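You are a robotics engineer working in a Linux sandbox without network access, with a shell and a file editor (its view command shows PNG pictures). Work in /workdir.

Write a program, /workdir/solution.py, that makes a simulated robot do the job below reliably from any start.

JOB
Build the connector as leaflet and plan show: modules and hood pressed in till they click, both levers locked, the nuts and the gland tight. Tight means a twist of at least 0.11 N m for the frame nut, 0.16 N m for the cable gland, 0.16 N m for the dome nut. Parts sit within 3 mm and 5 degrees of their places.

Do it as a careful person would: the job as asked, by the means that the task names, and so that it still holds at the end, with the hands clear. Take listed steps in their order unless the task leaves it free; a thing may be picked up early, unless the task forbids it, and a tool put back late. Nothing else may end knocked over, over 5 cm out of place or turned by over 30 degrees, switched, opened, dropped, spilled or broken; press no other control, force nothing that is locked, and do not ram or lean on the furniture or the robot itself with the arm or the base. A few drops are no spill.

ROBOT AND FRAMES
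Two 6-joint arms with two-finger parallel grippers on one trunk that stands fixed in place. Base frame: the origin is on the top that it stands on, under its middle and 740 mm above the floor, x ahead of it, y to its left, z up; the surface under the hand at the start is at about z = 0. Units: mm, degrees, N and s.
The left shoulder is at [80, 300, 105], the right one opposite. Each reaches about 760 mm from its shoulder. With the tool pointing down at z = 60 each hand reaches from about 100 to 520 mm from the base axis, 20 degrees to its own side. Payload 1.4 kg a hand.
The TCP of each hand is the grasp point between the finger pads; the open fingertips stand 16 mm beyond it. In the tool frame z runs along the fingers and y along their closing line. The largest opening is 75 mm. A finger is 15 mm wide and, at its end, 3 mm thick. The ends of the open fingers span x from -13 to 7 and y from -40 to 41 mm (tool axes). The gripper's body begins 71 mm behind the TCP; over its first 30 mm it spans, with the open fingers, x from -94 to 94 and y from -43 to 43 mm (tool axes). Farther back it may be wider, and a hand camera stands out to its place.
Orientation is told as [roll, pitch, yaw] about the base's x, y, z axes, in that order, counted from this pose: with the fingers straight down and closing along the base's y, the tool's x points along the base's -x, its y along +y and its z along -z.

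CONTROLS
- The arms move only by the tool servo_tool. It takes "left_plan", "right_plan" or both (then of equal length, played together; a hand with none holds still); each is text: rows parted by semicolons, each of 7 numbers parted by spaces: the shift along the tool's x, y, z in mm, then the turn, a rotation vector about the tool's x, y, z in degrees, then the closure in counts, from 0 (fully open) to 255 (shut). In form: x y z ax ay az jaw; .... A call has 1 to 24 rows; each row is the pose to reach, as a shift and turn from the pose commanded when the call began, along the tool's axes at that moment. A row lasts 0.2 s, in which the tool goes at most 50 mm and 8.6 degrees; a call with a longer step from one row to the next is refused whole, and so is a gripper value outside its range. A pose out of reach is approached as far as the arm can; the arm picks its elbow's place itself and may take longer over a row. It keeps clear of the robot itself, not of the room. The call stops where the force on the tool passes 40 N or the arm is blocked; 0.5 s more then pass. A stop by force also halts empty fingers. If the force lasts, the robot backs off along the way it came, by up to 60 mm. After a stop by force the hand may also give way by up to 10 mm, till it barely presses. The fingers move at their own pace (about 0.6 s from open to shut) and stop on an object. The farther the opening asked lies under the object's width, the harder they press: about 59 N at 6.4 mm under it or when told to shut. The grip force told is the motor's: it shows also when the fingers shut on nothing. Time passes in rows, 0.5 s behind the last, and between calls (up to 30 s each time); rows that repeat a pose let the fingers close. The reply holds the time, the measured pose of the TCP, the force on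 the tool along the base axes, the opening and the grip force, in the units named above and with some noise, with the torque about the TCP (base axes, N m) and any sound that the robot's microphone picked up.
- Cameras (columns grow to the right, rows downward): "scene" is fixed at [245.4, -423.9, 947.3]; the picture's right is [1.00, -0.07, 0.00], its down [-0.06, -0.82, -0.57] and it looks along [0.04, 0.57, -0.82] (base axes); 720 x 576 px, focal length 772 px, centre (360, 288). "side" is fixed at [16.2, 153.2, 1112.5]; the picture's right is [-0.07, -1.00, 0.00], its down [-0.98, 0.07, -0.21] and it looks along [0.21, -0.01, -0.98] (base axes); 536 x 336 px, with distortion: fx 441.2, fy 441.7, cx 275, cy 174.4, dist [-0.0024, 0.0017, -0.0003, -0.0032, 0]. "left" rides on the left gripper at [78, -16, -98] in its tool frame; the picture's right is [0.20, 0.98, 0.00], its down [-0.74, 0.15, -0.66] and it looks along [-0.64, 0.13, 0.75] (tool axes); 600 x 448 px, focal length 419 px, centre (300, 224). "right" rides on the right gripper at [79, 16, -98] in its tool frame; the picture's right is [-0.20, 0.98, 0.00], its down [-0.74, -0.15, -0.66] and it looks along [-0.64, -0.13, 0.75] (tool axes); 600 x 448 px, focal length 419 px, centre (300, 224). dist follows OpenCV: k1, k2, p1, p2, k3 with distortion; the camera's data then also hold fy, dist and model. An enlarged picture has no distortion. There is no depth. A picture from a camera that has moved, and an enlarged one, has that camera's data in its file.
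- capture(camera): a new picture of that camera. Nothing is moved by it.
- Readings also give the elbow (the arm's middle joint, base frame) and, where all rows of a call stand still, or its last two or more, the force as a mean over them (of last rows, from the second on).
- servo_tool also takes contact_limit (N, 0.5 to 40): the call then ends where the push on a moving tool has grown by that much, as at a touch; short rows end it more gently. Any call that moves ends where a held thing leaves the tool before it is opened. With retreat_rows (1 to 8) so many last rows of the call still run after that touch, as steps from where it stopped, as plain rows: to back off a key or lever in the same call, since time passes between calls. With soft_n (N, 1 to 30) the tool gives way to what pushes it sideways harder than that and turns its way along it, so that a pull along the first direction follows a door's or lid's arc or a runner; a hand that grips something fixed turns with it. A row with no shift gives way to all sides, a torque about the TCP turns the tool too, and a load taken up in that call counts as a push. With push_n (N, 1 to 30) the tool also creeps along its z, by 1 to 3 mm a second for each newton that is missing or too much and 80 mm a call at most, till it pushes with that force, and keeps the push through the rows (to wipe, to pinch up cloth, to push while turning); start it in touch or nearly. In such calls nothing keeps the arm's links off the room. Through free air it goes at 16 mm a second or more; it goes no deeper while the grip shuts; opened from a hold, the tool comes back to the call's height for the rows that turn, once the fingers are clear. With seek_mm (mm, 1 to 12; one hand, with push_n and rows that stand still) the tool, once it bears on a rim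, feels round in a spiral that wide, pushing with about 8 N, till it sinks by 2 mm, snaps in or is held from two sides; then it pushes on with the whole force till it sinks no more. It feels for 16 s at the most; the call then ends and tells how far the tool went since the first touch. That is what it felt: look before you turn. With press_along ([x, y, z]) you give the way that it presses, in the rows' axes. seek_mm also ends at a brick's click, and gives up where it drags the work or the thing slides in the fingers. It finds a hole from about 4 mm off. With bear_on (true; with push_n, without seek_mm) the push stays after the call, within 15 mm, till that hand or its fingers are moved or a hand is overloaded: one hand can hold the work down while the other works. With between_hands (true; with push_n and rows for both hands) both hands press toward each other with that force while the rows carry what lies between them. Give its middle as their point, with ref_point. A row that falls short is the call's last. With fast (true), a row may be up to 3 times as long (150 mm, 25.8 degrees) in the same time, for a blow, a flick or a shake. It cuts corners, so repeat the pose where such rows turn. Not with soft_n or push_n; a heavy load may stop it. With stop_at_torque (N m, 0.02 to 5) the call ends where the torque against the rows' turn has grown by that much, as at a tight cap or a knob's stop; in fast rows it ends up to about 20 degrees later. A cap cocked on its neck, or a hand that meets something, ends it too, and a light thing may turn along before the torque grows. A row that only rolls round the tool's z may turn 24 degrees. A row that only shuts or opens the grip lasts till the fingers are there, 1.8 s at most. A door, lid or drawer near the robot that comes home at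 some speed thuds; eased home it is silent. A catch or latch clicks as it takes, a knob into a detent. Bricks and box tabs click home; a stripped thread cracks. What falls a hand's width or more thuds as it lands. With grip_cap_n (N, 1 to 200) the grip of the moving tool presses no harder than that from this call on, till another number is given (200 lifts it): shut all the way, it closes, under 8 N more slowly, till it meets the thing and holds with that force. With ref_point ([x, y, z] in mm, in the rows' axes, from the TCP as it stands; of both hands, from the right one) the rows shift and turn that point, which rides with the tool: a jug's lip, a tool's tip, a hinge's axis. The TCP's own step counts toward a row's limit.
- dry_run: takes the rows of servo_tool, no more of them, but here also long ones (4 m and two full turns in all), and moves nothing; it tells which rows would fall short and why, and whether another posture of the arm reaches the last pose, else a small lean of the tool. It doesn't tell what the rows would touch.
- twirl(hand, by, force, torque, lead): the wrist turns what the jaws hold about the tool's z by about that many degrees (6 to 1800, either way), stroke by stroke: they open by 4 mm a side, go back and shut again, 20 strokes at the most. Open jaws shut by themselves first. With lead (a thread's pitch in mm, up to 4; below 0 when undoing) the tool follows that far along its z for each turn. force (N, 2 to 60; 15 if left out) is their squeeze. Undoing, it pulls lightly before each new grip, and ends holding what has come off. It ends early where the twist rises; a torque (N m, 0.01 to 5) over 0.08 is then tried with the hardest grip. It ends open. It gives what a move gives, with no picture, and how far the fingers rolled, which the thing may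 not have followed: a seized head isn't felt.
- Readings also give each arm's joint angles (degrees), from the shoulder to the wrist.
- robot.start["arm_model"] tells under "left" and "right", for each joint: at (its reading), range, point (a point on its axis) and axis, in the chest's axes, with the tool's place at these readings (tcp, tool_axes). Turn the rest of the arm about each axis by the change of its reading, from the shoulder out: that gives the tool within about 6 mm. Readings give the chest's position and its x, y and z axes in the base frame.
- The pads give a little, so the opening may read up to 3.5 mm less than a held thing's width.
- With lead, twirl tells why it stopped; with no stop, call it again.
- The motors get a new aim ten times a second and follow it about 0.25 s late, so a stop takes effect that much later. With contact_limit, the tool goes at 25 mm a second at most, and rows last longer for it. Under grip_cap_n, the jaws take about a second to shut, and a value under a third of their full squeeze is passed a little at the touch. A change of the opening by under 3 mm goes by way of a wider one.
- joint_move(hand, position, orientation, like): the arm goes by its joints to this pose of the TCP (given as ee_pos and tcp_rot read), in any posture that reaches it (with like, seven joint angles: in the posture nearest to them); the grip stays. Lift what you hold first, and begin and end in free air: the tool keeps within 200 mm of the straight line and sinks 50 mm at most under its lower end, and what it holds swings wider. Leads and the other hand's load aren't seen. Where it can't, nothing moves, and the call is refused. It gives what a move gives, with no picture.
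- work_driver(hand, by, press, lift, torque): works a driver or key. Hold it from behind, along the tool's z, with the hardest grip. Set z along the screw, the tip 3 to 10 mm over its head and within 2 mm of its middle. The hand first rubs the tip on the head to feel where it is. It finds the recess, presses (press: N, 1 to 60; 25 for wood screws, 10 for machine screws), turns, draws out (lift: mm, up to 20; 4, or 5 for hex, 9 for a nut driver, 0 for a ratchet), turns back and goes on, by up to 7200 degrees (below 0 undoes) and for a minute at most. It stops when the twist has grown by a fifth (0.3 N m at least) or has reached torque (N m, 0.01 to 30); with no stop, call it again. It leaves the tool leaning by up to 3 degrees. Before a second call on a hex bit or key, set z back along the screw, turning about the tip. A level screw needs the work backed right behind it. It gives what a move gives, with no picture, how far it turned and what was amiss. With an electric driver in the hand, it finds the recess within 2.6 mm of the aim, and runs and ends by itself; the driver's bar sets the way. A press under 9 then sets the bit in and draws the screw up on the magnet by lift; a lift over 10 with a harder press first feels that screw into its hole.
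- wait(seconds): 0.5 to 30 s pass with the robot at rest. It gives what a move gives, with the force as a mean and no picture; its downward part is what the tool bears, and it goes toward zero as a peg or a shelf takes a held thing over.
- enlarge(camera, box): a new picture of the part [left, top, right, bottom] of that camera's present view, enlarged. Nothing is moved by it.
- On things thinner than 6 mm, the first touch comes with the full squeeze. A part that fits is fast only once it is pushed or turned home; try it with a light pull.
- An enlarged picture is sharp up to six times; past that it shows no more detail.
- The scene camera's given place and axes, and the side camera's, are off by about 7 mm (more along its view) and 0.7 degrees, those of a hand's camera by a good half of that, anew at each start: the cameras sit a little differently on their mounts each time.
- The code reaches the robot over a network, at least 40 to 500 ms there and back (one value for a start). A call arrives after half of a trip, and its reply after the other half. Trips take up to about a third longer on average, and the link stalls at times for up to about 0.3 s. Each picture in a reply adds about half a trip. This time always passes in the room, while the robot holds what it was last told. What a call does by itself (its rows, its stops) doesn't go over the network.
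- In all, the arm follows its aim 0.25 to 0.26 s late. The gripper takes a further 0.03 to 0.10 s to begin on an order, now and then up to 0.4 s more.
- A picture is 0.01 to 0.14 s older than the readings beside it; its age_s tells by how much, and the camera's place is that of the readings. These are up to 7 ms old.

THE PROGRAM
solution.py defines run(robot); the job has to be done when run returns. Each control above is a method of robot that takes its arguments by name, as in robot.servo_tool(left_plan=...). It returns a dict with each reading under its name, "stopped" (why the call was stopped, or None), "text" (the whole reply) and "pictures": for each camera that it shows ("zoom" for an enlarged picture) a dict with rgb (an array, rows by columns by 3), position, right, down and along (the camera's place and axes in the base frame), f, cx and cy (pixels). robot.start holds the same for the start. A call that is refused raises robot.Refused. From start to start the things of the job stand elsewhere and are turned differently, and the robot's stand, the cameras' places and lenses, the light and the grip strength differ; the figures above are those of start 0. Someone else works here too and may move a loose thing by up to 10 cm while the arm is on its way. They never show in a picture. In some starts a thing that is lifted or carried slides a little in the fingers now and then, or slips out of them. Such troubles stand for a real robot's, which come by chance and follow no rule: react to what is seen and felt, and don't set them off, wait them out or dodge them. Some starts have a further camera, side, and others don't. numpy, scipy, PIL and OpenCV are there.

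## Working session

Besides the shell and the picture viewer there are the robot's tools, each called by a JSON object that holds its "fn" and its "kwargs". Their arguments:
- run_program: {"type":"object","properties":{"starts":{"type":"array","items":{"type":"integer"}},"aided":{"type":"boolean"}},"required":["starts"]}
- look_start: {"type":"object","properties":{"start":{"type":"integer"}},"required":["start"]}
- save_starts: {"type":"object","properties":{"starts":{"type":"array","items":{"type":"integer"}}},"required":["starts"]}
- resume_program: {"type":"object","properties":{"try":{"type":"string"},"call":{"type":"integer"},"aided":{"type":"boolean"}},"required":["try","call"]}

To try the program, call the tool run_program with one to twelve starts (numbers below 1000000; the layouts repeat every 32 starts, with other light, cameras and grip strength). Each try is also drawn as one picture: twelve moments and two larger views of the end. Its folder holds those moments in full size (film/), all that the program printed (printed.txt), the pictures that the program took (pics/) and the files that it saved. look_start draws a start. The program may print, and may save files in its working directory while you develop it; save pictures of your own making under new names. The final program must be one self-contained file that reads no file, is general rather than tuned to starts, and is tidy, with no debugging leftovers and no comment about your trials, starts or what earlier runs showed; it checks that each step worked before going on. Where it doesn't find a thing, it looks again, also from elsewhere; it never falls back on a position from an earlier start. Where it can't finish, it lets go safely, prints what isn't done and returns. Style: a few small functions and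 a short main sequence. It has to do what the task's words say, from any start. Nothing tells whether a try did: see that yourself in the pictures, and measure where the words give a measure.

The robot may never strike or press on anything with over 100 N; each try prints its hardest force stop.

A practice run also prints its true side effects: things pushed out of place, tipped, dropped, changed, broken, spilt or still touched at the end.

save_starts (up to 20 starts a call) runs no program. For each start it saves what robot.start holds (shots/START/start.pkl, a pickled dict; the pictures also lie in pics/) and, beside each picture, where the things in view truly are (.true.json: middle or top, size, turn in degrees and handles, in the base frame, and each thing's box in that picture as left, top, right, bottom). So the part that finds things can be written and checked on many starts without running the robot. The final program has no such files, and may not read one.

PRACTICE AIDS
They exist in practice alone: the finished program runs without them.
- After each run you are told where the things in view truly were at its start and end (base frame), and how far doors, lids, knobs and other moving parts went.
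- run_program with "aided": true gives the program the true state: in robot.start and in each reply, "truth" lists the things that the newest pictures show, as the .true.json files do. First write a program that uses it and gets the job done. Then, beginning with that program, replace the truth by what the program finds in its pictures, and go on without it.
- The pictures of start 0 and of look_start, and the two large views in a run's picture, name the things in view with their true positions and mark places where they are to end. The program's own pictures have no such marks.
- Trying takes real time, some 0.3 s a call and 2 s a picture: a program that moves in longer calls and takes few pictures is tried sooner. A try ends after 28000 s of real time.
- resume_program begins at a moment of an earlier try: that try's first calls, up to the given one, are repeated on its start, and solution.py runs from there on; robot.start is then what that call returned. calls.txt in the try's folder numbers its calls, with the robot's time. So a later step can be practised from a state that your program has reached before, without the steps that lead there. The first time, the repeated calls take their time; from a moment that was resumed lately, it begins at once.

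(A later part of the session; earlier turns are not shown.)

```bash
cd /workdir && cat src/a_geometry.py src/b_view.py src/c_shapes.py
```

```text
"""Build the modular connector with two arms and their hand cameras.

Every part is found by fitting its edges in the pictures. The same fits, on the fixed base, correct
the arms' readings. Poses are 4 x 4 matrices in the robot's frame; units are mm, degrees and N.
"""
from functools import lru_cache
from itertools import product

import cv2
import numpy as np
from numpy.linalg import inv, norm
from scipy.optimize import least_squares
from scipy.spatial import ConvexHull
from scipy.spatial.distance import cdist


class Trouble(Exception):
    """A step did not work."""


# ---------------------------------------------------------------- geometry

def pose(x=0, y=0, z=0, rx=0, ry=0, rz=0):
    """A shift and a rotation vector as a matrix."""
    T = np.eye(4)
    T[:3, :3] = cv2.Rodrigues(np.radians([rx, ry, rz], dtype=float))[0]
    T[:3, 3] = x, y, z
    return T


def gap(A, B):
    """The shift and rotation vector that lead from A to B, in A's axes."""
    D = inv(A) @ B
    R = D[:3, :3]
    axis = np.array([R[2, 1] - R[1, 2], R[0, 2] - R[2, 0], R[1, 0] - R[0, 1]]) / 2
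    angle = np.arctan2(norm(axis), (np.trace(R) - 1) / 2)
    turn = cv2.Rodrigues(R)[0].ravel() if angle > 3 else axis * angle / max(norm(axis), 1e-12)
    return np.concatenate([D[:3, 3], np.degrees(turn)])


def apply(T, points):
    return np.asarray(points, float) @ T[:3, :3].T + T[:3, 3]


def unit(v):
    return v / norm(v, axis=-1, keepdims=True)


def about(point, turn):
    """The motion that turns by a rotation vector about a point."""
    return pose(*point, *turn) @ pose(*-np.asarray(point, float))


def carry(T):
    """The matrix that takes a small shift and turn from T's axes to the outer ones."""
    A = np.zeros((6, 6))
    A[:3, :3] = A[3:, 3:] = T[:3, :3]
    A[:3, 3:] = np.radians(np.cross(T[:3, 3], T[:3, :3].T)).T
    return A


def heading(T):
    return np.degrees(np.arctan2(T[1, 0], T[0, 0]))


def upright(T, z=0):
    """The pose on a level surface that is nearest to T."""
    return pose(T[0, 3], T[1, 3], z, rz=heading(T))


def rect(x, y, z, at=(0, 0)):
    return np.array([[at[0] + i * x / 2, at[1] + j * y / 2, z] for i, j in ((1, 1), (-1, 1), (-1, -1), (1, -1))])


def ring(d, z, at=(0, 0), n=24):
    a = np.arange(n) * 2 * np.pi / n
    return np.c_[at[0] + d / 2 * np.cos(a), at[1] + d / 2 * np.sin(a), np.full(n, z)]


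def box(x, y, z0, z1, at=(0, 0)):
    return np.r_[rect(x, y, z0, at), rect(x, y, z1, at)]


def rod(d, z0, z1, at=(0, 0), n=24):
    return np.r_[ring(d, z0, at, n), ring(d, z1, at, n)]


class Shape:
    """Convex solids and flat marks, with points along their edges; plain solids have no such points."""

    def __init__(self, solids=(), marks=(), plain=(), step=2.0):
        self.solids = [np.asarray(points, float) for points in (*solids, *plain)]
        hulls = [ConvexHull(points) for points in self.solids]
        self.planes = [np.unique(hull.equations.round(5), axis=0) for hull in hulls]
        lines = []
        for hull in hulls[:len(solids)]:
            for i, neighbours in enumerate(hull.neighbors):
                for j in neighbours[neighbours > i]:
                    n1, n2 = hull.equations[[i, j], :3]
                    if n1 @ n2 < 0.9999:
                        ends = hull.points[np.intersect1d(hull.simplices[i], hull.simplices[j])]
                        lines.append((*ends, n1, n2, n1 @ n2 < 0.85))
        for points in marks:
            n = unit(np.cross(points[1] - points[0], points[2] - points[1]))
            lines += [(a, b, n, n, True) for a, b in zip(points, np.roll(points, -1, 0))]
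        rows = [np.zeros((0, 13))]
        for a, b, n1, n2, sharp in lines:
            count = max(1, round(norm(b - a) / step))
            along = (np.arange(count)[:, None] + 0.5) / count
            rows.append(np.c_[a + (b - a) * along, np.tile(np.r_[unit(b - a), n1, n2, sharp], (count, 1))])
        self.edges = np.vstack(rows)  # point, direction, both faces' normals, sharp or not

    def plus(self, other, T):
        """This shape with another one set at T."""
        both, edges = Shape(), other.edges.copy()
        edges[:, :12] = (edges[:, :12].reshape(-1, 3) @ T[:3, :3].T).reshape(-1, 12)
        edges[:, :3] += T[:3, 3]
        both.solids = self.solids + [apply(T, points) for points in other.solids]
        both.planes = self.planes + [planes @ inv(T) for planes in other.planes]
        both.edges = np.vstack([self.edges, edges])
        return both

    def distance(self, points):
        """How far the points lie outside the shape, at least."""
        starts = np.cumsum([0] + [len(planes) for planes in self.planes[:-1]])
        planes = np.vstack(self.planes)
        return np.maximum.reduceat(planes[:, :3] @ points.T + planes[:, 3:], starts).min(0)

    def hides(self, eye, points):
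        hidden = np.zeros(len(points), bool)
        for planes in self.planes:
            a = points @ planes[:, :3].T + planes[:, 3] + 0.05
            b = planes[:, :3] @ eye + planes[:, 3] + 0.05
            t = a / (a - b + 1e-12)
            enter = np.where(a > 0, np.where(b > 0, 9, t), 0).max(1)
            hidden |= enter < np.where((b > 0) & (a <= 0), t, 1).min(1)
        return hidden

    def outline(self, eye):
        """The edge points that show from the eye."""
        edges = self.edges
        sight = unit(eye - edges[:, :3])
        f1, f2 = (sight * edges[:, 6:9]).sum(1), (sight * edges[:, 9:12]).sum(1)
        edges = edges[np.where(edges[:, 12] > 0, np.maximum(f1, f2) > 0.12, f1 * f2 < 0)]
        return edges[~self.hides(eye, edges[:, :3])]


# ---------------------------------------------------------------- pictures

class View:
    """A hand camera's picture, with the camera's pose and the shapes that hide parts of it."""

    def __init__(self, picture, camera):
        self.rgb, self.f, self.camera = picture['rgb'], picture['f'], camera
        self.centre = np.array([picture['cx'], picture['cy']]) - 0.5
        self.size = np.array(self.rgb.shape[1::-1])
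        self.tone = cv2.GaussianBlur(np.sqrt(self.rgb.astype(np.float32) * 255), (0, 0), 0.8)
        self.free = np.ones(self.rgb.shape[:2], bool)
        self.hiders = []
        self.strength = None

    def pixels(self, points):
        p = apply(inv(self.camera), points)
        return p[..., :2] / np.maximum(p[..., 2:], 1) * self.f + self.centre

    def rays(self, pixels):
        flat = (np.asarray(pixels, float) - self.centre) / self.f
        return np.concatenate([flat, np.ones_like(flat[..., :1])], -1) @ self.camera[:3, :3].T

    def ground(self, pixels, z=0):
        """Where the pixels' rays reach the height z."""
        rays, eye = self.rays(pixels), self.camera[:3, 3]
        return eye + rays * (z - eye[2]) / np.minimum(rays[..., 2:], -0.02)

    def cover(self, shape, T, grow=0):
        """The pixels that a shape covers."""
        mask = np.zeros(self.free.shape, np.uint8)
        for solid in shape.solids:
            corners = self.pixels(apply(T, solid)).clip(-9000, 9000)
            if apply(inv(self.camera) @ T, solid)[:, 2].min() > 5:
                cv2.fillConvexPoly(mask, cv2.convexHull(corners.round().astype(np.int32)), 1)
        return cv2.dilate(mask, np.ones((2 * grow + 1,) * 2, np.uint8)) > 0

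    def samples(self, shape, T):
        """The shape's edge points in sight: in its own frame, as pixels, and the edges' normals there."""
        eye = self.camera[:3, 3]
        edges = shape.outline(apply(inv(T), eye))
        points = apply(T, edges[:, :3])
        at = self.pixels(points)
        along = self.pixels(points + 0.1 * edges[:, 3:6] @ T[:3, :3].T) - at
        ok = (at > 3).all(1) & (at < self.size - 4).all(1)
        ok &= norm(along, axis=1) * norm(points - eye, axis=1) / self.f > 0.02
        ok[ok] = self.free[at[ok, 1].astype(int), at[ok, 0].astype(int)]
        for hider, place in self.hiders:
            ok[ok] = ~hider.hides(apply(inv(place), eye), apply(inv(place), points[ok]))
        return edges[ok, :3], at[ok], unit(along[ok])[:, ::-1] * [1, -1]

    def match(self, at, normals, reach):
        """How far along each normal the picture's nearest clear edge lies, and how sure that is."""
        steps = np.arange(-reach - 2, reach + 3)
        line = at[:, None] + steps[None, :, None] * normals[:, None]
        aside = (normals[:, ::-1] * [1, -1])[:, None]
        tones = sum(cv2.remap(self.tone, np.float32(line + side * aside), None, cv2.INTER_LINEAR,
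                              borderMode=cv2.BORDER_REPLICATE) for side in (-1.2, 0, 1.2))
        slope = norm(tones[:, 2:] - tones[:, :-2], axis=2) / 6
        a, b, c = slope[:, :-2], slope[:, 1:-1], slope[:, 2:]
        merit = ((b >= a) & (b > c)) * b / (b + 8) * np.exp(-0.7 * (steps[2:-2] / reach) ** 2)
        best = np.arange(len(at)), merit.argmax(1)
        a, b, c = a[best], b[best], c[best]
        offset = best[1] - reach + np.clip(0.5 * (a - c) / np.minimum(a - 2 * b + c, -1e-6), -0.5, 0.5)
        return offset, np.where(merit[best] > 0, b * b / (b * b + 25), 0)

    def edge_maps(self):
        """How strong an edge there is near each pixel, for twelve directions."""
        if self.strength is None:
            gx, gy = (cv2.Sobel(self.tone, -1, i, 1 - i, scale=1 / 8) for i in (1, 0))
            xx, xy, yy = (gx * gx).sum(2), (gx * gy).sum(2), (gy * gy).sum(2)
            angle, power = 0.5 * np.arctan2(2 * xy, xx - yy), (xx + yy) / (xx + yy + 30) * self.free
            maps = [power * np.cos(angle - np.float32(k * np.pi / 12)) ** 16 for k in range(12)]
            self.strength = np.array([cv2.GaussianBlur(cv2.dilate(m, np.ones((3, 3))), (0, 0), 1.2) for m in maps])
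        return self.strength

    def slide(self, shape, T, reach):
        """Shift the shape over the table, by reach at most, to where its edges fit best; give score and pose."""
        points, _, normals = self.samples(shape, T)
        if len(points) < 10:
            return 0, T
        keep = np.linspace(0, len(points) - 1, min(len(points), 120)).astype(int)
        bins = np.round(np.arctan2(normals[keep, 1], normals[keep, 0]) * 12 / np.pi).astype(int) % 12
        steps = np.linspace(-reach, reach, int(0.7 * reach * self.f / norm(T[:3, 3] - self.camera[:3, 3])) | 1)
        shifts = np.stack(np.meshgrid(steps, steps, 0), -1).reshape(-1, 3) * (len(steps) > 1)
        at = self.pixels(apply(T, points[keep]) + shifts[:, None]).round().astype(int).clip(0, self.size - 1)
        scores = self.edge_maps()[bins, at[..., 1], at[..., 0]].mean(1)
        return scores.max(), pose(*shifts[scores.argmax()]) @ T

    def fit(self, shape, T, prior, reaches=(8, 6, 4, 3, 2, 2), home=None):
        """Fit the shape's edges, held to home (else T) by the information matrix prior.

        Gives the pose, the share of the edges that were found and the picture's information on the pose.
        """
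        home = T if home is None else home
        for reach in reaches:
            points, at, normals = self.samples(shape, T)
            if len(points) < 10:
                return T, 0, np.zeros((6, 6))
            offset, sure = self.match(at, normals, reach)
            seen = inv(self.camera) @ T
            p = apply(seen, points)
            shift = np.c_[normals, -(normals * p[:, :2]).sum(1) / p[:, 2]] * (self.f / p[:, 2:]) @ seen[:3, :3]
            J, x, pull = np.c_[shift, np.radians(np.cross(points, shift))], np.zeros(6), prior @ gap(home, T)
            for _ in range(5):
                weight = sure / (1 + ((offset - J @ x) / (0.3 * reach)) ** 2) ** 2 / (0.7 * reach) ** 2
                info = J.T * weight @ J
                x = np.linalg.solve(info + prior, J.T * weight @ offset - pull)
            T = T @ pose(*x)
        return T, (sure * np.exp(-((offset - J @ x) / 1.2) ** 2)).sum() / (len(offset) + 5), info


def leeway(sigmas, T=np.eye(4)):
    """The information matrix for a pose T whose shifts and turns, in the outer axes, have these spreads."""
    turn = np.kron(np.eye(2), T[:3, :3])
    return turn.T @ np.diag(1 / np.square(sigmas)) @ turn


# ---------------------------------------------------------------- the things, each in its own frame

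def lever_shape(side):
    """An open lever, in the base's frame: two cheeks and the bar between them."""
    cheek = ((42, 38), (42, 46), (68, 62), (80, 68), (100, 45), (90, 22))
    cheeks = [[(i * x, side * y, z) for x in (24, 28) for y, z in cheek] for i in (1, -1)]
    return Shape(plain=[*cheeks, box(56, 22, 22, 48, (0, side * 92))])


def module_shape(d, contacts):
    return Shape([box(14, 30.6, 0, 35.8)], [ring(d, 35.8, at, 8 if d < 3 else 16) for at in contacts], step=1.5)


def board_shape(width, run, height, depth):
    """A leaning board, from the middle of its front foot."""
    face = np.array([(0, width / 2, 0), (0, -width / 2, 0), (run, -width / 2, height), (run, width / 2, height)])
    return Shape(marks=[face], plain=[np.r_[face, rect(1, width, 0, (depth, 0))]], step=6)


SIDES = (1, -1)
SLOTS = 17 * (np.arange(6) - 2.5)
STUD = 63.6
BASE = Shape([box(108.7, 239.3, 0, 8), box(41.7, 147.9, 58, 65.5),
              *[rod(9.8, 8, 8.8, (i * 44, j * 108.9), 16) for i, j in product(SIDES, SIDES)],
              *[rod(4, 65.5, 81.5, (0, j * STUD), 12) for j in SIDES]],
             [rect(13.7, 59.7, 8, (-43, 0)), rect(38, 107, 65.5), rect(48.5, 154.2, 58)],
             [box(48.5, 154.2, 8, 58)], step=3)
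HOLDER = Shape([box(200, 60, 0, 17.5)], [rect(16.9, 33, 17.5, (32 * k, 0)) for k in np.arange(6) - 2.5], step=3)
LEAFLET, PLAN = board_shape(420, 135, 265, 193), board_shape(270, 90, 179, 143)
FRAME = Shape([box(36.7, 102.2, 0, 22), *[box(19.6, 21.1, 11, 13.5, (0, j * 61.65)) for j in SIDES]],
              [*[rect(32.4, 16, 22, (0, y)) for y in SLOTS], *[ring(7, 13.5, (0, j * STUD), 12) for j in SIDES]])
NUT = Shape([rod(13.8, 0, 11.2), np.r_[rod(15.5, 11.2, 25), ring(13.5, 25.6)]], [ring(6.3, 25.6)], step=1.5)
POWER = module_shape(4.9, [(0, 8.7 * j) for j in (-1, 0, 1)])
AIR = module_shape(6.8, [(0, 6.5 * j) for j in SIDES])
SIGNAL = module_shape(2.3, [(3.6 * i, 4.35 * (j - 2.5)) for i in SIDES for j in range(6)])
HOOD = Shape([box(50.2, 154, 0, 59.5), rod(39.2, 59.5, 64.5),
              *[apply(pose(0, j * 45, 13.4, ry=90 * i), rod(5.3, 25.1, 30.5, n=12)) for i, j in product(SIDES, SIDES)]],
             [ring(24.7, 64.5)], step=3)
GLAND = Shape([rod(24, 0, 8), apply(pose(rz=30), rod(37.1, 8, 18.5, n=6)), rod(27, 18.5, 30.5)], [ring(19.1, 30.5)])
BUNG = Shape([rod(17.7, 0, 19.6), rod(12.8, 19.6, 39.4)], step=1.5)
DOME = Shape([np.r_[rod(36, 0, 15.2), ring(24.2, 22.3)]], [ring(14.3, 22.3)])
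# The table, and the camera mast that stands on it.
ROOM = Shape(plain=[box(3000, 3000, -200, 0), rod(120, 0, 110, n=12), np.r_[ring(70, 110, n=8), ring(70, 650, (-150, 0), 8)]])
WALLS = Shape(plain=[box(100, 3000, 0, 1200, (500, 0)), box(3000, 100, 0, 1200, (0, -720))])  # in the base's frame

# A finger's sections, from the tip back: z, least x, inner y and outer y (from the pad's face).
FINGER = np.array([(14.5, -5.9, 0, 2.8), (-12.4, -29.2, 0.8, 7.6), (-45, -58.9, 3, 21.2), (-66, -94, 3, 37)])


def finger_section(z, side, opening, count=2):
    back, inner, outer = (np.interp(-z, -FINGER[:, 0], FINGER[:, k]) for k in (1, 2, 3))
    return [(x, side * (opening / 2 + y), z) for x in np.linspace(back, 6.3, count) for y in (inner, outer)]


@lru_cache(64)
def finger_shape(opening):
    """Both fingers in the tool's frame; only the outline of their front parts is used for fits."""
    pieces = [finger_section(a, side, opening) + finger_section(b, side, opening)
              for a, b in zip(FINGER[:, 0], FINGER[1:, 0]) for side in SIDES]
    shape = Shape(pieces[:4], plain=pieces[4:], step=1.5)
    shape.edges = shape.edges[(np.abs(shape.edges[:, 5]) > 0.1) | (shape.edges[:, 2] > 10)] * np.r_[np.ones(12), 0]
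    return shape


@lru_cache(64)
def hand_balls(opening, side):
    """Balls (x, y, z, radius) that fill the fingers, the gripper's body and the camera, in the tool's frame."""
    fingers = [(*p, 0) for z in (14.5, 9, 3, -4, -12, -21, -32, -45, -55, -66) for i in SIDES
               for p in finger_section(z, i, opening, 3 + int((14.5 - z) / 10))]
    body = [(x, y, -86, 20) for x in range(-80, 1, 20) for y in (-30, 0, 30)]
    camera = [(x, -16 * side, -104, 25 if x > 70 else 14) for x in (5, 30, 55, 80)]
    return np.array(fingers + body + camera + [(-44, 0, z, 38) for z in (-115, -145)], float)
```

```bash
cd /workdir && cat src/d_arm.py src/e_bench.py
```

```text
# ---------------------------------------------------------------- the arms

DOWN = np.diag([-1.0, 1, -1, 1])  # the tool with its fingers straight down
LIMITS = np.array([(-148, 173), (-88, 118), (20, 175), (-88, 88), (25, 155), (-118, 118)], float)
FOREARM = np.hypot(245, 60)


def link_frames(side, q):
    """Each joint's frame and the tool's, as the motors tell them."""
    frames = [pose(60, 300 * side, 64.1, rz=-side * q[0])]
    for step in (pose(20, 0, 40.9, ry=q[1]), pose(z=264, ry=q[2] - 90), pose(245, 0, 60, ry=q[3] - 90),
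                 pose(z=-74, rx=side * (q[4] - 90)), pose(z=-35.3, rz=side * q[5]), pose(-44, 0, -131) @ DOWN):
        frames.append(frames[-1] @ step)
    return frames


def joint_angles(side, T):
    """The joint angles at which the motors tell the pose T; not a number where it is out of reach."""
    wrist = apply(T, (-44, 0, -166.3)) - (60, 300 * side, 105)
    azimuth = np.degrees(np.arctan2(wrist[1], wrist[0]))
    M = pose(rz=-azimuth) @ T @ DOWN
    pitch, lean, roll = np.arctan2(M[0, 2], M[2, 2]), -np.arcsin(M[1, 2].clip(-1, 1)), np.arctan2(M[1, 0], M[1, 1])
    r, z = np.hypot(*wrist[:2]) - 20 + 74 * np.sin(pitch), wrist[2] + 74 * np.cos(pitch)
    d = np.hypot(r, z)
    if not 20 < d < 264 + FOREARM:
        return np.full(6, np.nan)
    shoulder = np.arctan2(r, z) - np.arccos((264 ** 2 + d * d - FOREARM ** 2) / (528 * d))
    elbow = np.pi - np.arccos((264 ** 2 + FOREARM ** 2 - d * d) / (528 * FOREARM)) + np.arctan2(60, 245)
    return np.r_[-side * azimuth, np.degrees(
        [shoulder, elbow, pitch + np.pi - shoulder - elbow, np.pi / 2 + side * lean, side * roll])]


def spare(q):
    """How far the joints stay from their limits; below zero where they cannot get there."""
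    return -99 if np.isnan(q[0]) else min((q - LIMITS[:, 0]).min(), (LIMITS[:, 1] - q).min())


def camera_pose(picture):
    T = np.eye(4)
    u, _, v = np.linalg.svd(np.array([picture[key] for key in ('right', 'down', 'along')]).T)
    T[:3] = np.c_[u @ v, picture['position']]
    return T


class Arm:
    """One arm, driven in true poses: its readings are corrected by the errors that calibration finds."""

    def __init__(self, robot, name):
        self.robot, self.name, self.side = robot, name, 1 if name == 'left' else -1
        self.errors = np.zeros(12)  # of the arm's foot (shift and turn) and of its six joints
        self.jaw = 0
        self.load = None  # the part in the fingers
        self.read(robot.start)
        self.aim = self.told  # the pose last commanded, as far as it is known
        self.lens = robot.start['pictures'][name]
        self.mount = inv(self.told) @ camera_pose(self.lens)  # the camera in the tool's frame

    def read(self, reply):
        roll, pitch, yaw = reply[self.name + '_tcp_rot']
        self.told = pose(*reply[self.name + '_ee_pos'], rz=yaw) @ pose(ry=pitch) @ pose(rx=roll) @ DOWN
        self.q = joint_angles(self.side, self.told)
        self.opening = reply[self.name + '_grip_width']
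        self.force = np.array(reply[self.name + '_contact_force'])
        self.torque = np.array(reply[self.name + '_ft_torque'])
        return reply

    def foot(self):
        place = pose(60, 300 * self.side)
        return place @ pose(*self.errors[:6]) @ inv(place)

    def frames(self, q):
        return self.foot() @ link_frames(self.side, q + self.errors[6:])

    def tool(self, q=None):
        return self.frames(self.q if q is None else q)[-1]

    def joints(self, T):
        return joint_angles(self.side, inv(self.foot()) @ T) - self.errors[6:]

    def balls(self, q, opening=None):
        """Balls that fill the hand, and others that fill the arm's links."""
        frames = self.frames(q)
        hand = hand_balls(round(self.opening if opening is None else opening), self.side)
        corners = frames[[0, 1, 2, 3, 4], :3, 3]
        links = np.vstack([np.linspace(a, b, n) for a, b, n in zip(corners, corners[1:], (2, 8, 8, 3))])
        return np.c_[apply(frames[-1], hand[:, :3]), hand[:, 3]], np.c_[links, np.full(len(links), 45)]

    def drive(self, path, origin=None, **options):
        """Run through joint positions, one a row, counted from where the tool is or else from origin."""
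        poses = [self.told if origin is None else origin] + [link_frames(self.side, q)[-1] for q in path]
        for first in range(0, len(path), 24):
            steps = [gap(poses[first], T) for T in poses[first + 1:][:24]]
            rows = ';'.join(' '.join(f'{v:.3f}' for v in step) + f' {self.jaw}' for step in steps)
            reply = self.read(self.robot.servo_tool(**{self.name + '_plan': rows}, **options))
            self.aim = self.told if reply['stopped'] else self.aim @ pose(*steps[-1])
            if reply['stopped']:
                break
        return reply

    def swing(self, corners):
        """Move by the joints through the given positions, starting and ending gently."""
        self.aim = self.aim @ pose(*0.3 * gap(self.aim, self.told))
        stops = [joint_angles(self.side, self.aim), *corners]
        fine = np.vstack([np.linspace(a, b, 40) for a, b in zip(stops, corners)])
        poses = [link_frames(self.side, q)[-1] for q in fine]
        steps = [gap(a, b) for a, b in zip(poses, poses[1:])]
        rows = np.cumsum([0] + [max(norm(step[:3]) / 45, norm(step[3:]) / 8, 1e-6) for step in steps])
        times = np.linspace(0, 1, int(rows[-1]) + 5)
        done = np.cumsum(np.minimum(np.minimum(times, 1 - times) * len(times) / 3, 1))[1:]
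        path = np.array([np.interp(done / done[-1] * rows[-1], rows, joint) for joint in fine.T]).T
        reply = self.drive(path, self.aim)
        if reply['stopped']:
            raise Trouble(f'the {self.name} arm was stopped on its way: {reply["stopped"]}')

    def line(self, T, speed=100, **options):
        """Move the tool straight to T, at so many mm a second."""
        start = self.tool()
        step = gap(start, T)
        count = int(max(norm(step[:3]) / (0.2 * speed), norm(step[3:]) / 7)) + 1
        path = [self.joints(start @ pose(*step * k / count)) for k in range(1, count + 1)]
        if spare(path[-1]) < -3:
            raise Trouble(f'the {self.name} arm cannot reach a pose')
        return self.drive(path, **options)

    def settle(self, T, within=0.4, tries=6):
        """Move to T and take up what the joints' friction leaves."""
        for _ in range(tries):
            miss = gap(self.tool(), T)
            if norm(miss[:3]) < within and norm(miss[3:]) < 2 * within:
                break
            self.line(T)

    def set_jaws(self, opening, **options):
        self.jaw = int(np.clip(round(255 * (1 - opening / 75)), 0, 255))
        return self.drive([self.q], **options)

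    def look(self, at=None, radius=0):
        """A picture from the hand's camera; with a point, enlarged to show so much around it."""
        zoom, f, centre = 1, self.lens['f'], np.array([self.lens['cx'], self.lens['cy']])
        if at is not None:
            point = apply(inv(self.tool() @ self.mount), at)
            zoom = np.clip(centre[1] * point[2] / (f * radius), 1, 4)
        if zoom > 1.2:
            half = centre / zoom
            middle = np.clip(point[:2] / point[2] * f + centre, half, 2 * centre - half)
            frame = np.r_[middle - half, middle + half].round().astype(int).tolist()
            picture = self.robot.enlarge(camera=self.name, box=frame)['pictures']['zoom']
        else:
            picture = self.robot.capture(camera=self.name)['pictures'][self.name]
        view = View(picture, self.tool() @ self.mount)
        view.arm, view.q, view.tool = self, self.q, self.tool()
        view.free = ~view.cover(finger_shape(round(self.opening)), view.tool, 3)
        return view

    def fit_mount(self):
        """Find where the camera truly sits, from the fingers' outline at several openings."""
        T, prior = inv(self.mount), leeway([4, 4, 4, 0.3, 0.3, 0.3])
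        for opening, reaches in ((75, (24, 16, 12, 8, 6, 4, 3, 2)), (40, (8, 6, 4, 3, 2)), (14, (6, 4, 3, 2))):
            self.set_jaws(opening)
            view = View(self.robot.capture(camera=self.name)['pictures'][self.name], np.eye(4))
            fitted, share, info = view.fit(finger_shape(self.opening), T, prior, reaches)
            note('mount', self.name, opening, self.opening, share, gap(inv(self.mount), fitted))
            if share > 0.35:
                T, prior = fitted, prior + 0.05 * info
        self.mount = inv(T)


# ---------------------------------------------------------------- the bench: what stands where, and free ways

RAISED = np.array([0, 5, 75, 87, 90, 0.0])
PARKED = np.array([0, -12, 62, 45, 90, 0.0])
UNSURVEYED = Shape(plain=[box(2000, 2000, 0, 80), np.r_[rect(400, 1400, 0, (340, 0)), rect(300, 1400, 285, (390, 0))]])


class Thing:
    def __init__(self, name, shape, place):
        self.name, self.shape, self.pose = name, shape, place


class Bench:
    def __init__(self, robot):
        self.robot = robot
        self.arms = [Arm(robot, 'left'), Arm(robot, 'right')]
        self.base = None
        self.fixtures = []  # the things that are not to be moved
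        self.parts = []  # the parts of the job, wherever they are
        self.random = np.random.default_rng(0)

    def other(self, arm):
        return self.arms[arm is self.arms[0]]

    def obstacles(self, *but):
        shape = ROOM
        for thing in self.fixtures + self.parts:
            if thing not in but and thing.pose is not None and all(arm.load is not thing for arm in self.arms):
                shape = shape.plus(thing.shape, thing.pose)
        return shape

    def clearance(self, arm, q, obstacles, opening=None, other_q=None):
        """How far the arm stays from the obstacles, the other arm and its own upper arm."""
        hand, links = arm.balls(q, opening)
        balls = np.vstack([hand, links[6:] - (0, 0, 0, 8)])
        others = np.vstack(self.other(arm).balls(self.other(arm).q if other_q is None else other_q))[-45:]
        return min((obstacles.distance(balls[:, :3]) - balls[:, 3]).min(), ball_gap(balls, others) - 10,
                   ball_gap(hand, links[:9]) + 10)

    def way(self, arm, goal):
        """Corners of a free way by the joints to the goal, or None."""
        obstacles = self.obstacles()

        def room(q):
            free = self.clearance(arm, q, obstacles)
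            if arm.load:
                corners = apply(arm.tool(q) @ arm.load.in_hand, np.vstack(arm.load.shape.solids))
                free = min(free, obstacles.distance(corners).min())
            return free

        def passable(a, b):
            count = int(np.abs((b - a) / [1.5, 2, 2, 3, 4, 5]).max()) + 2
            for q in self.random.permutation(np.linspace(a, b, count)):
                need = min(24, *(free - 1 + 0.3 * norm(q - end) for end, free in ends))
                if spare(q) < min(0, spare(arm.q)) or room(q) < need:
                    return False
            return True

        ends = [(q, room(q)) for q in (arm.q, goal)]
        lifts = np.outer((0, 6, 12, 20, 30, 45), (0, -1, -0.3, 0, 0, 0))
        ups, downs = ([q] + [up for up in q + lifts[1:] if passable(q, up)] for q in (arm.q, goal))
        ways = [[ups[min(k, len(ups) - 1)], downs[min(k, len(downs) - 1)]] for k in range(len(lifts))]
        for _ in range(150):
            up, down = self.random.choice(ups), self.random.choice(downs)
            ways.append([up, (up + down + 2 * RAISED) / 4 + self.random.normal(0, 20, 6), down])
        for stops in ways:
            if all(passable(a, b) for a, b in zip(stops, stops[1:])):
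                return [*stops, goal]

    def go(self, arm, goal):
        for _ in range(3):
            corners = self.way(arm, goal)
            if corners is None:
                break
            arm.swing(corners)
            if norm(gap(arm.tool(), arm.tool(goal))) < 12:
                return
            arm.aim = arm.told
        raise Trouble(f'no free way for the {arm.name} arm')

    def call_up(self, arm):
        """Get the other arm out of this one's way."""
        if np.abs(self.other(arm).q - PARKED).max() > 5:
            self.go(self.other(arm), PARKED)

    def viewpoints(self, arm, target, distances, slants=(0, 20, 35)):
        """Joint positions, free of obstacles, from which the camera sees the target past the fingers."""
        obstacles, aim = self.obstacles(), pose(rx=-12) @ inv(arm.mount)
        for distance, slant in product(distances, slants):
            for azimuth, roll in product(range(0, 360, 45 if slant else 360), range(0, 360, 30)):
                eye = pose(*target, rz=azimuth) @ pose(ry=slant) @ pose(z=distance, rz=roll) @ DOWN
                q = arm.joints(eye @ aim)
                if spare(q) > 3 and self.clearance(arm, q, obstacles, other_q=PARKED) > 25:
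                    yield q


def ball_gap(a, b):
    return (cdist(a[:, :3], b[:, :3]) - a[:, 3:] - b[:, 3]).min()


# ---------------------------------------------------------------- finding the base and calibrating on it

def blobs(mask, least):
    """The middles of a mask's patches, the largest first."""
    _, _, stats, middles = cv2.connectedComponentsWithStats(mask.astype(np.uint8))
    return [middles[k] for k in 1 + np.argsort(-stats[1:, 4]) if stats[k, 4] >= least]


def best_fit(view, shape, guesses, reach, sigmas, keep=3):
    """Slide each guess, fit the most likely ones and give the best as (pose, share, information)."""
    slid = sorted((view.slide(shape, T, reach) for T in guesses), key=lambda found: -found[0])
    fits = [view.fit(shape, T, leeway(sigmas, T), (8, 6, 4, 3, 3, 2, 2)) for _, T in slid[:keep]]
    return max(fits, key=lambda fit: fit[1], default=(None, 0, None))


def spot_base(view):
    """The base's pose, if its yellow strip leads to a good fit."""
    r, g, b = np.moveaxis(view.rgb.astype(float), 2, 0)
    for middle in blobs((g > 1.7 * b + 15) & (g > 0.7 * r) & (r > g) & view.free, 80)[:4]:
        guesses = [pose(*view.ground(middle, 8)[:2], rz=yaw) @ pose(43) for yaw in range(-90, 91, 5)]
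        T, share, _ = best_fit(view, BASE, guesses, 24, (20, 20, 20, 4, 4, 4), keep=5)
        note('base?', share, T[:3, 3], heading(T))
        if share > 0.5 and abs(T[2, 3]) < 45 and T[2, 2] > 0.97:
            return T


def find_base(bench):
    """Sweep both cameras over the middle of the table; the arms turn inward only, as a wall may be near."""
    for reach, turn, arm in product((5, 18, -8), (0, 25, 50), bench.arms):
        bench.call_up(arm)
        bench.go(arm, np.array([turn, reach, 83 - 0.7 * reach, 87, 58, 90]))
        T = spot_base(arm.look())
        if T is not None:
            return arm, T
    raise Trouble('the base was not found')


def varied(positions, count):
    """So many of the joint positions, as unlike each other as can be."""
    scaled = np.array(positions) / [25, 15, 15, 25, 20, 60]
    chosen = [0]
    while len(chosen) < min(count, len(positions)):
        chosen.append(cdist(scaled, scaled[chosen]).min(1).argmax())
    return [positions[k] for k in chosen]


def adjust(arms, marks, sightings):
    """Find the arms' errors and the marks' places that agree best with all sightings of the marks."""
    def misses(x):
        for k, arm in enumerate(arms):
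            arm.errors = x[12 * k:][:12]
        for mark, (a, b, yaw) in zip(marks, x[24:].reshape(-1, 3)):
            mark.pose = pose(a, b, rz=yaw)
        out = [root @ gap(arm.tool(q) @ arm.mount, mark.pose @ inv(seen)) for arm, q, mark, seen, root in sightings]
        return np.r_[np.ravel(out), x[:24] / np.tile([5, 5, 5, 1, 1, 1] + [2.5] * 6, 2)]

    start = np.concatenate([arm.errors for arm in arms] + [(*m.pose[:2, 3], heading(m.pose)) for m in marks])
    fit = least_squares(misses, start, loss='soft_l1', f_scale=2, max_nfev=8)
    out = misses(fit.x)[:-24].reshape(-1, 6)
    note('adjust', norm(out, axis=1))


def sighting(view, mark, guess, reach):
    """Measure a mark from a view: where it lies before the camera, and how that is to be weighed."""
    guesses = [guess @ pose(rz=yaw) for yaw in (-6, -3, 0, 3, 6)]
    T, share, info = best_fit(view, mark.shape, guesses, reach, (reach, reach, reach, 4, 4, 4))
    note('sighting', view.arm.name, mark.name, view.q, share, T is not None and gap(guess, T))
    if share < 0.45:
        return []
    seen = inv(view.camera) @ T
    spread = carry(seen) @ inv(0.05 * info + leeway([30] * 6)) @ carry(seen).T + np.diag([0.5] * 3 + [0.15] * 3) ** 2
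    return [(view.arm, view.q, mark, seen, np.linalg.cholesky(inv(spread)).T)]


def calibrate(bench):
    """Find the base, then look at it and at the holder beside it from many postures of each arm."""
    for arm in bench.arms:
        bench.go(arm, RAISED)
        arm.fit_mount()
        arm.set_jaws(0)
    first, seen = find_base(bench)
    bench.base = Thing('base', BASE.plus(lever_shape(1), np.eye(4)).plus(lever_shape(-1), np.eye(4)), upright(seen))
    holder = Thing('holder', HOLDER, bench.base.pose @ pose(-20, -255, rz=90))
    around = [Thing('walls', WALLS, bench.base.pose), Thing('unsurveyed', UNSURVEYED, bench.base.pose)]
    bench.fixtures += [bench.base, holder, *around]
    sightings = sighting(first.look(), bench.base, seen, 10)
    for arm in (first, bench.other(first)):
        bench.call_up(arm)
        marks = [bench.base, holder]
        stands = [q for mark in marks for q in bench.viewpoints(arm, mark.pose[:3, 3], (260, 350, 440), (0, 25, 45))]
        stands = varied([arm.q] + stands, 10)[1:]
        while stands:
            stands.sort(key=lambda q: np.abs(q - arm.q).max())
            corners = bench.way(arm, stands.pop(0))
            if corners:
                arm.swing(corners)
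                view, known = arm.look(), sum(s[0] is arm for s in sightings)
                for mark in marks:
                    if len(view.samples(mark.shape, mark.pose)[0]) > 130:
                        sightings += sighting(view, mark, mark.pose, 20 if known > 3 else 55)
                adjust(bench.arms, marks, sightings)
                for thing in around:
                    thing.pose = bench.base.pose
```

```bash
cd /workdir && cat src/g_handle.py dev/harness.py dev/x_lib.py dev/m_x.py dev/m_cal.py dev/calls.py dev/mont.py
```

```text
# ---------------------------------------------------------------- taking and carrying

HOVER = 45
LEANS = (0, 12, -12, 24, -24, 36, -36)


class Kind:
    """A sort of part. Each grip is (heading, width, height) of the place where the pads take it."""

    def __init__(self, name, shape, symmetry, grips):
        self.name, self.shape, self.grips = name, shape, grips
        self.spins = [pose(rz=a) for a in range(0, 360, symmetry)]
        self.corners = np.vstack(shape.solids)
        self.middle = np.array([0, 0, self.corners[:, 2].max() / 2])
        self.radius = norm(self.corners - self.middle, axis=1).max()


KINDS = {kind.name: kind for kind in (
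    Kind('frame', FRAME, 180, [(90, 36.7, 11)]),
    Kind('frame nut', NUT, 15, [(0, 15.5, 12)]),
    Kind('power module', POWER, 180, [(0, 30.6, 20)]),
    Kind('air module', AIR, 180, [(0, 30.6, 20)]),
    Kind('signal module', SIGNAL, 180, [(0, 30.6, 20)]),
    Kind('hood', HOOD, 180, [(90, 50.2, 36)]),
    Kind('gland', GLAND, 15, [(0, 27, 26.5)]),
    Kind('bung', BUNG, 15, [(0, 12.8, 33)]),
    Kind('dome nut', DOME, 15, [(0, 36, 10)]))}


class Part(Thing):
    def __init__(self, kind, place):
        super().__init__(kind.name, kind.shape, place)
        self.kind = kind
        self.in_hand = None  # its pose in the tool's frame while it is held
        self.seat = None  # its pose in the base's frame once it is built in


def grasp_pose(grip, lean):
    """The tool in the part's frame, leaning about the line along which the fingers close."""
    return pose(z=grip[2], rz=grip[0]) @ pose(ry=lean) @ DOWN @ pose(z=-8)


def awkwardness(bench, arm, T, rise, opening, obstacles):
    """A cost for coming down on the tool pose T from so far above; infinite where it cannot be done."""
    low, high = arm.joints(T), arm.joints(pose(z=rise) @ T)
    slack = min(spare(low), spare(high))
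    if slack < 2:
        return np.inf
    free = bench.clearance(arm, low, obstacles, opening, PARKED)
    if free > 0.5:
        free = min(free, *(bench.clearance(arm, q, obstacles, opening, PARKED) for q in (high, (low + high) / 2)))
    return np.inf if free <= 0.5 else 6 / slack + 5 / free + (abs(low[5]) + abs(low[4] - 90)) / 300


def best_of(costs):
    return min(costs, key=lambda entry: entry[0], default=(np.inf, None))


def plan_move(bench, arm, part, goals, rise, leans=LEANS):
    """The best way for an arm to take a part to one of the goals: cost, grasp, grip's width and goal."""
    obstacles, plans = bench.obstacles(part), []
    for grip, lean in product(part.kind.grips, leans):
        grasp, width = grasp_pose(grip, lean), grip[1]
        take, spin = best_of((awkwardness(bench, arm, part.pose @ spin @ grasp, HOVER, width + 12, obstacles), spin)
                             for spin in part.kind.spins)
        if take < np.inf:
            put, goal = best_of((awkwardness(bench, arm, goal @ turn @ grasp, rise, width + 5, obstacles), goal @ turn)
                                for goal, turn in product(goals, part.kind.spins))
            plans.append((take + put + abs(lean) / 20, spin @ grasp, width, goal @ inv(spin)))
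    return best_of(plans)


def look_at_part(bench, arm, part):
    """Measure a part on the table anew; tell whether it is still there."""
    view = arm.look(apply(part.pose, part.kind.middle), part.kind.radius + 25)
    T, share, _ = best_fit(view, part.shape, [part.pose], 8, (5, 5, 2, 0.7, 0.7, 6))
    note('part', part.name, share, gap(part.pose, T))
    show('part', view, (part.shape, T))
    if share > 0.25:
        part.pose = T
    return share > 0.25


def look_at_load(view, part):
    """Measure how the part sits in the fingers; tell whether it is there."""
    free, view.free = view.free, np.ones_like(view.free)
    view.hiders = [(finger_shape(round(view.arm.opening + 1)), view.tool)]
    prior = leeway((2, 0.5, 2, 1, 3, 1), part.in_hand)
    guesses = [pose(z=-sunk) @ view.tool @ about((0, 0, 8), (0, tilt, 0)) @ part.in_hand
               for sunk, tilt in product((0, -2, 3, 6, 9, 12), (0, -6, 6))]
    fits = [view.fit(part.shape, T, prior, (8, 6, 4, 3, 2, 2)) for T in guesses]
    T, share, _ = max(fits, key=lambda fit: fit[1] + 0.02 * (fit is fits[0]))
    note('load', part.name, share, gap(view.tool @ part.in_hand, T), view.arm.opening)
    show('load', view, (part.shape, T))
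    view.free, view.hiders = free, [(part.shape, T)]
    if share > 0.2:
        part.in_hand = inv(view.tool) @ T
    return share > 0.2


def take(bench, arm, part, grasp, width):
    bench.call_up(arm)
    arm.set_jaws(min(75, width + 36))
    bench.go(arm, arm.joints(pose(z=HOVER) @ part.pose @ grasp))
    if not look_at_part(bench, arm, part):
        raise Trouble(f'the {part.name} is not where it was')
    arm.set_jaws(width + 12)
    T = part.pose @ grasp
    arm.settle(pose(z=HOVER - 5) @ T, 3)
    arm.line(pose(z=10) @ T)
    arm.settle(T, 0.6)
    note('grasp miss', gap(arm.tool(), T), arm.force)
    arm.set_jaws(0)
    note('gripped', arm.opening, width, gap(arm.tool(), T), arm.force)
    part.in_hand, arm.load = inv(arm.tool()) @ part.pose, part
    arm.line(pose(z=HOVER) @ T)


def assembly(bench):
    shape = bench.base.shape
    for part in bench.parts:
        if part.seat is not None:
            shape = shape.plus(part.shape, part.seat)
    return shape


def line_up(bench, arm, part, seat):
    """Look at the held part and at the work; give the tool's pose at which the part is at its seat."""
    view = arm.look(apply(bench.base.pose @ seat, part.kind.middle), max(75, part.kind.radius + 25))
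    if not look_at_load(view, part):
        raise Trouble(f'the {part.name} is not in the fingers')
    work = assembly(bench)
    T, share, _ = view.fit(work, bench.base.pose, leeway((3, 3, 2, 0.6, 0.6, 0.6)), (12, 8, 6, 4, 3, 2, 2))
    note('work', share, gap(bench.base.pose @ seat, T @ seat), 'part is at', gap(T @ seat, view.tool @ part.in_hand))
    show('work', view, (work, T))
    return T @ seat @ inv(part.in_hand)


# ==== dev harness
import sys, pickle, time, io, os, traceback
sys.path.insert(0,'/workdir/dev')
from logr import Log
DEV={'out':None,'robot':None,'n':0}
def _fmt(a):
    if isinstance(a,(float,np.floating)): return '%.2f'%a
    if isinstance(a,np.ndarray): return '['+' '.join(('%.2f'%v if abs(v)<10 else '%.1f'%v) for v in a.ravel())+']'
    return str(a)
def note(*a):
    print(('#%d '%DEV['robot'].n if DEV['robot'] else '')+' '.join(_fmt(x) for x in a),file=DEV['out'] or sys.stdout,flush=True)
def draw(view,items,k=1):
    im=cv2.resize(view.rgb[:,:,::-1],None,fx=k,fy=k,interpolation=cv2.INTER_CUBIC)
    for i,(shape,T) in enumerate(items):
        if T is None: continue
        for u in view.samples(shape,T)[1]: cv2.circle(im,tuple(((u+.5)*k*16-8).astype(int).tolist()),10,((0,255,0),(255,0,255),(0,255,255))[i%3],-1,cv2.LINE_AA,4)
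    return im
def show(name,view,*items):
    if DEV['robot']:
        cv2.imwrite('s%04d_%s.jpg'%(DEV['robot'].n,name),draw(view,items))
        with open('views.pkl','ab') as f: pickle.dump(dict(n=DEV['robot'].n,name=name,png=cv2.imencode('.png',view.rgb)[1],f=view.f,c=view.centre,camera=view.camera,tool=view.tool,q=view.q,opening=view.arm.opening,hand=view.arm.name,poses=[T for _,T in items]),f)
def saved_views(run):
    f=open(f'/workdir/runs/{run}/views.pkl','rb')
    while True:
        try: d=pickle.load(f)
        except EOFError: return
        yield d
def as_view(d):
    v=View(dict(rgb=cv2.imdecode(d['png'],1),f=d['f'],cx=d['c'][0]+.5,cy=d['c'][1]+.5),d['camera']);v.tool=d['tool'];v.q=d['q'];v.arm=type('A',(),dict(opening=d['opening'],name=d['hand']))
    v.free=~v.cover(finger_shape(round(d['opening'])),v.tool,3);return v
class _P(pickle.Pickler):
    def persistent_id(s,o):
        if o is DEV['robot']: return 'robot'
        if isinstance(o,(Shape,)) or type(o).__name__=='Kind':
            for k,v in globals().items():
                if v is o: return 'G'+k
        if isinstance(o,type) and o.__name__ in globals() and globals()[o.__name__] is o and o.__module__==Arm.__module__: return 'G'+o.__name__
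class _U(pickle.Unpickler):
    def persistent_load(s,k): return DEV['robot'] if k=='robot' else globals()[k[1:]]
def checkpoint(name,bench):
    if DEV['robot']:
        with open('ck_%s.pkl'%name,'wb') as f: _P(f).dump(bench)
        note('CHECKPOINT',name,'clock',DEV['robot'].clock,'cpu',time.process_time())
def restore(path):
    b=_U(open(path,'rb')).load()
    return b
def begin(robot,n=0):
    robot=Log(robot);robot.n=n;DEV.update(out=open('dbg.txt','w'),robot=robot);return robot
NAMES={'module frame':'frame','connector hood':'hood','cable gland':'gland','sealing bung':'bung'}
def start_no(): return int(os.getcwd().split('start')[-1].split('_')[0])
def true_base(lay):
    from ortho import BY
    return pose(348.5,-231,rz=45) if lay==15 else pose(283,-10 if lay==26 else BY[lay])
def from_truth(bench,lay):
    TR=pickle.load(open('/workdir/truth_all.pkl','rb'))[lay];W=bench.base.pose@inv(true_base(lay))
    bench.fixtures=[t for t in bench.fixtures if t.name!='unsurveyed']
    for t in TR:
        n=NAMES.get(t['name'],t['name'])
        if n in KINDS: bench.parts.append(Part(KINDS[n],W@pose(*t['centre'][:2],t['foot_top_z'][0],rz=t['yaw']-90*(n in('frame','hood')))))
        if n in('leaflet','module plan'): bench.fixtures.append(Thing(n,LEAFLET if n=='leaflet' else PLAN,W@pose(*t['centre'][:2],rz=t['yaw']+90)@pose(-t['size'][1]/2)))
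def resume(robot,path,n):
    robot=begin(robot,n);bench=restore(path)
    for a in bench.arms:
        if a.name+'_ee_pos' in robot.start: a.read(robot.start)
        if not hasattr(a,'aim'): a.aim=a.told
    return robot,bench
def tell(arm,r,goal=None):
    note(' ->',r['stopped'],'| miss',gap(goal,arm.tool()@arm.load.in_hand) if goal is not None else '','F',arm.force,'T',arm.torque,'w',arm.opening,'|',[v for k,v in r.items() if 'sound' in k or 'hear' in k])
def offline(run,ck):
    R=type('R',(),dict(n=0,Refused=Exception));DEV['robot']=R;b=restore(f'/workdir/runs/{run}/ck_{ck}.pkl');DEV['robot']=None;return b
def why(bench,arm,q,opening=None):
    hand,links=arm.balls(q,opening);balls=np.vstack([hand,links[6:]-(0,0,0,8)]);out=[]
    for n,s,T in [('room',ROOM,np.eye(4))]+[(t.name,t.shape,t.pose) for t in bench.fixtures+bench.parts if t.pose is not None]:
        d=Shape().plus(s,T).distance(balls[:,:3])-balls[:,3];out.append((round(d.min(),1),n,int(d.argmin())-len(hand)))
    o=bench.other(arm);return sorted(out)[:3],round(ball_gap(balls,np.vstack(o.balls(o.q))[-45:])-10),round(ball_gap(hand,links[:9])+10),round(spare(q))
def fetch(bench,name,seat,rise,k=0,leans=LEANS):
    part=[p for p in bench.parts if p.name==name and p.seat is None][k]
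    plans=[(*plan_move(bench,a,part,[bench.base.pose@seat],rise,leans),a) for a in bench.arms]
    note([p[0] for p in plans]);cost,grasp,width,goal,arm=best_of(plans);note(arm.name,arm.joints(goal@grasp))
    take(bench,arm,part,grasp,width)
    bench.go(arm,arm.joints(pose(z=rise)@goal@inv(part.in_hand)))
    return arm,part,inv(bench.base.pose)@goal,width
def leave(bench,arm,part,seat,width,rise=40):
    arm.set_jaws(width+8);arm.load=None;part.seat=seat;part.pose=bench.base.pose@seat;arm.line(pose(z=rise)@arm.tool())
    v=arm.look(part.pose[:3,3],70);show('left',v,(assembly(bench),bench.base.pose))
def lower(bench,arm,part,seat,h0,hs):
    T=line_up(bench,arm,part,seat);arm.settle(pose(z=h0)@T,.7,4)
    T=line_up(bench,arm,part,seat);arm.settle(pose(z=h0)@T,.4,5)
    for h in hs: r=arm.line(pose(z=h)@T,20);tell(arm,r,T@part.in_hand)
    return T
def extras(r): return {k:v for k,v in r.items() if not any(k.startswith(x) for x in('left_','right_','chest','text','pictures','truth','left joints','right joints')) and v is not None}
def tell(arm,r,goal=None):
    note(' ->','miss',gap(goal,arm.tool()@arm.load.in_hand) if goal is not None else arm.tool()[:3,3],'F',arm.force,'T',arm.torque,'w',arm.opening,extras(r))
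def truth_of(robot,arm,name):
    r=robot.capture(camera=arm.name);note('   truth',[(t['centre'],t.get('yaw'),t.get('tilt'),t.get('now')) for t in r.get('truth',[]) if name in t['name'] and (t['centre'][2]>30)])
def arc(bench,arm,centre,width,leans=(0,)):
    obstacles=bench.obstacles(*[p for p in bench.parts if p.seat is not None and norm(p.pose[:2,3]-centre[:2])<3 and p.name!='hood']);best=(0,)
    for lean in leans:
        G=grasp_pose((0,0,0),lean);ok=[awkwardness(bench,arm,pose(*centre,rz=a)@G,1,width+9,obstacles)<np.inf and arm.joints(pose(*centre,rz=a)@G)[5] for a in range(0,360,10)]
        for s in range(36):
            n=0
            while n<35 and ok[(s-n)%36] and (n==0 or abs(ok[(s-n)%36]-ok[(s-n+1)%36])<40): n+=1
            if min(n,16)-abs(lean)/12>best[0]: best=(min(n,16)-abs(lean)/12,lean,s*10,(min(n,16)-1)*10)
    note('arc',best);_,lean,a0,span=best
    return [pose(*centre,rz=a0-k)@grasp_pose((0,0,0),lean) for k in np.linspace(0,span,int(span/7.5)+1)]
def strokes(bench,arm,poses,width,count,torque,name,sink=1.5):
    robot=bench.robot
    for k in range(count):
        arm.set_jaws(width+9)
        i=int(np.argmin([norm(gap(arm.tool(),T)) for T in poses]))
        if k==0 and 0: arm.line(poses[i])
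        arm.drive([arm.joints(T) for T in poses[i::-1]]);arm.settle(poses[0],.7,3)
        r=arm.set_jaws(0);note('grip',arm.opening,gap(arm.tool(),poses[0]),arm.torque)
        r=arm.drive([arm.joints(pose(z=-sink*min(1,j/3))@T) for j,T in enumerate(poses)][1:],stop_at_torque=torque)
        note('stroke',k,gap(poses[0],arm.tool())[5],'F',arm.force,'T',arm.torque,extras(r));truth_of(robot,arm,name)
        if r['stopped']: yield r
def extras(r): return {k:(v[:70] if isinstance(v,str) else v) for k,v in r.items() if not any(k.startswith(x) for x in('left_','right_','chest','text','pictures','truth','left joints','right joints','stopped in','clock')) and v is not None}
def overtwist(robot,arm,name,centre,steps):
    T0=arm.tool();tot=0
    for d in steps:
        tot+=d;T=arm.tool();r=arm.drive([arm.joints(about(centre,(0,0,-d))@T)]*3)
        w=apply(arm.told,(-44,0,0));t7=(arm.torque+np.cross(arm.told[:3,3]-w,arm.force)/1000)@arm.told[:3,2]
        tr=[(t['centre'][2],t['yaw']) for t in robot.capture(camera=arm.name).get('truth',[]) if name in t['name'] and t['centre'][2]>30]
        note('cmd',tot,'hand',gap(T0,arm.tool())[5],'Tz',arm.torque[2],'t7',t7,'F',arm.force,tr,extras(r))
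def run(robot):
    robot,bench=resume(robot,'/workdir/runs/017_start2/ck_nut.pkl',221)
    try:
        arm,part,seat,width=bench.tmp;arm.load=None;arm.jaw=255;arm.aim=arm.told;c=apply(arm.tool(),(0,0,8));truth_of(robot,arm,'nut')
        overtwist(robot,arm,'nut',c,[8]*8+[5]*5+[2]*14+[4]*12)
    except Exception: traceback.print_exc(file=sys.stdout)
def run(robot):
    robot=begin(robot);bench=Bench(robot)
    try:
        calibrate(bench);checkpoint('cal',bench)
        for arm in bench.arms: print(arm.name,arm.errors)
        print(bench.base.pose[:3,3],heading(bench.base.pose),gap(bench.base.pose,bench.fixtures[1].pose),robot.clock,robot.n)
    except Exception: traceback.print_exc(file=sys.stdout)
import sys;sys.path.insert(0,'/workdir/dev')
import logr,glob,re
run=glob.glob('/workdir/runs/'+sys.argv[1]+'*')[0];a,b=int(sys.argv[2]),int(sys.argv[3]);h=sys.argv[4] if len(sys.argv)>4 else 'left'
for n,name,kw,d,t in logr.load(run):
    if a<=n<=b:
        extra={k:v for k,v in d.items() if not re.match('left_|right_|chest|text|pictures|clock|truth|arm_model|taken',k) and v is not None}
        plan=kw.get(h+'_plan','').split(';')
        print(n,name,len(plan),plan[-1],{k:v for k,v in kw.items() if 'plan' not in k and k not in('box','camera')},'|',d.get('clock'),d.get(h+'_ee_pos'),d.get(h+'_grip_width'),d.get(h+'_contact_force'),extra if name not in('enlarge','capture') else '')
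import sys,cv2,numpy as np
def montage(ims,cols,w=None,labels=None):
    w=w or max(i.shape[1] for i in ims); ims=[cv2.resize(i,(w,int(round(i.shape[0]*w/i.shape[1]))),interpolation=cv2.INTER_AREA) for i in ims]
    h=max(i.shape[0] for i in ims); W=np.zeros((-(-len(ims)//cols)*h,cols*w,3),np.uint8)
    for k,i in enumerate(ims):
        if labels: cv2.putText(i,str(labels[k]),(3,14),0,0.5,(0,0,0),3);cv2.putText(i,str(labels[k]),(3,14),0,0.5,(0,255,255),1)
        W[k//cols*h:k//cols*h+i.shape[0],k%cols*w:k%cols*w+w]=i
    return W
if __name__=='__main__':
    cols,w=int(sys.argv[1]),int(sys.argv[2]);fs=sys.argv[3:]
    cv2.imwrite('/workdir/pics/m.png',montage([cv2.imread(f) for f in fs],cols,w,[f.split('/')[-1][:-4] for f in fs]))
```

```bash
cd /workdir; ls runs/019_start2 runs/020_start2 start0 start0/pics shots/2 shots/2/pics; nproc; free -g
```

```text
runs/019_start2:
calls.txt
dbg.txt
film
film.png
log.pkl
pics
printed.txt
solution.py

runs/020_start2:
calls.txt
dbg.txt
film
film.png
log.pkl
pics
printed.txt
solution.py

shots/2:
pics
start.pkl

shots/2/pics:
000_left.json
000_left.png
000_left.true.json
000_right.json
000_right.png
000_right.true.json
000_scene.json
000_scene.png
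000_scene.true.json
000_side.json
000_side.png
000_side.true.json

start0:
pics

start0/pics:
000_left.json
000_left.png
000_right.json
000_right.png
000_scene.json
000_scene.png
000_side.json
000_side.png
2
               total        used        free      shared  buff/cache   available
Mem:               3           0           3           0           0           3
Swap:              0           0           0
```

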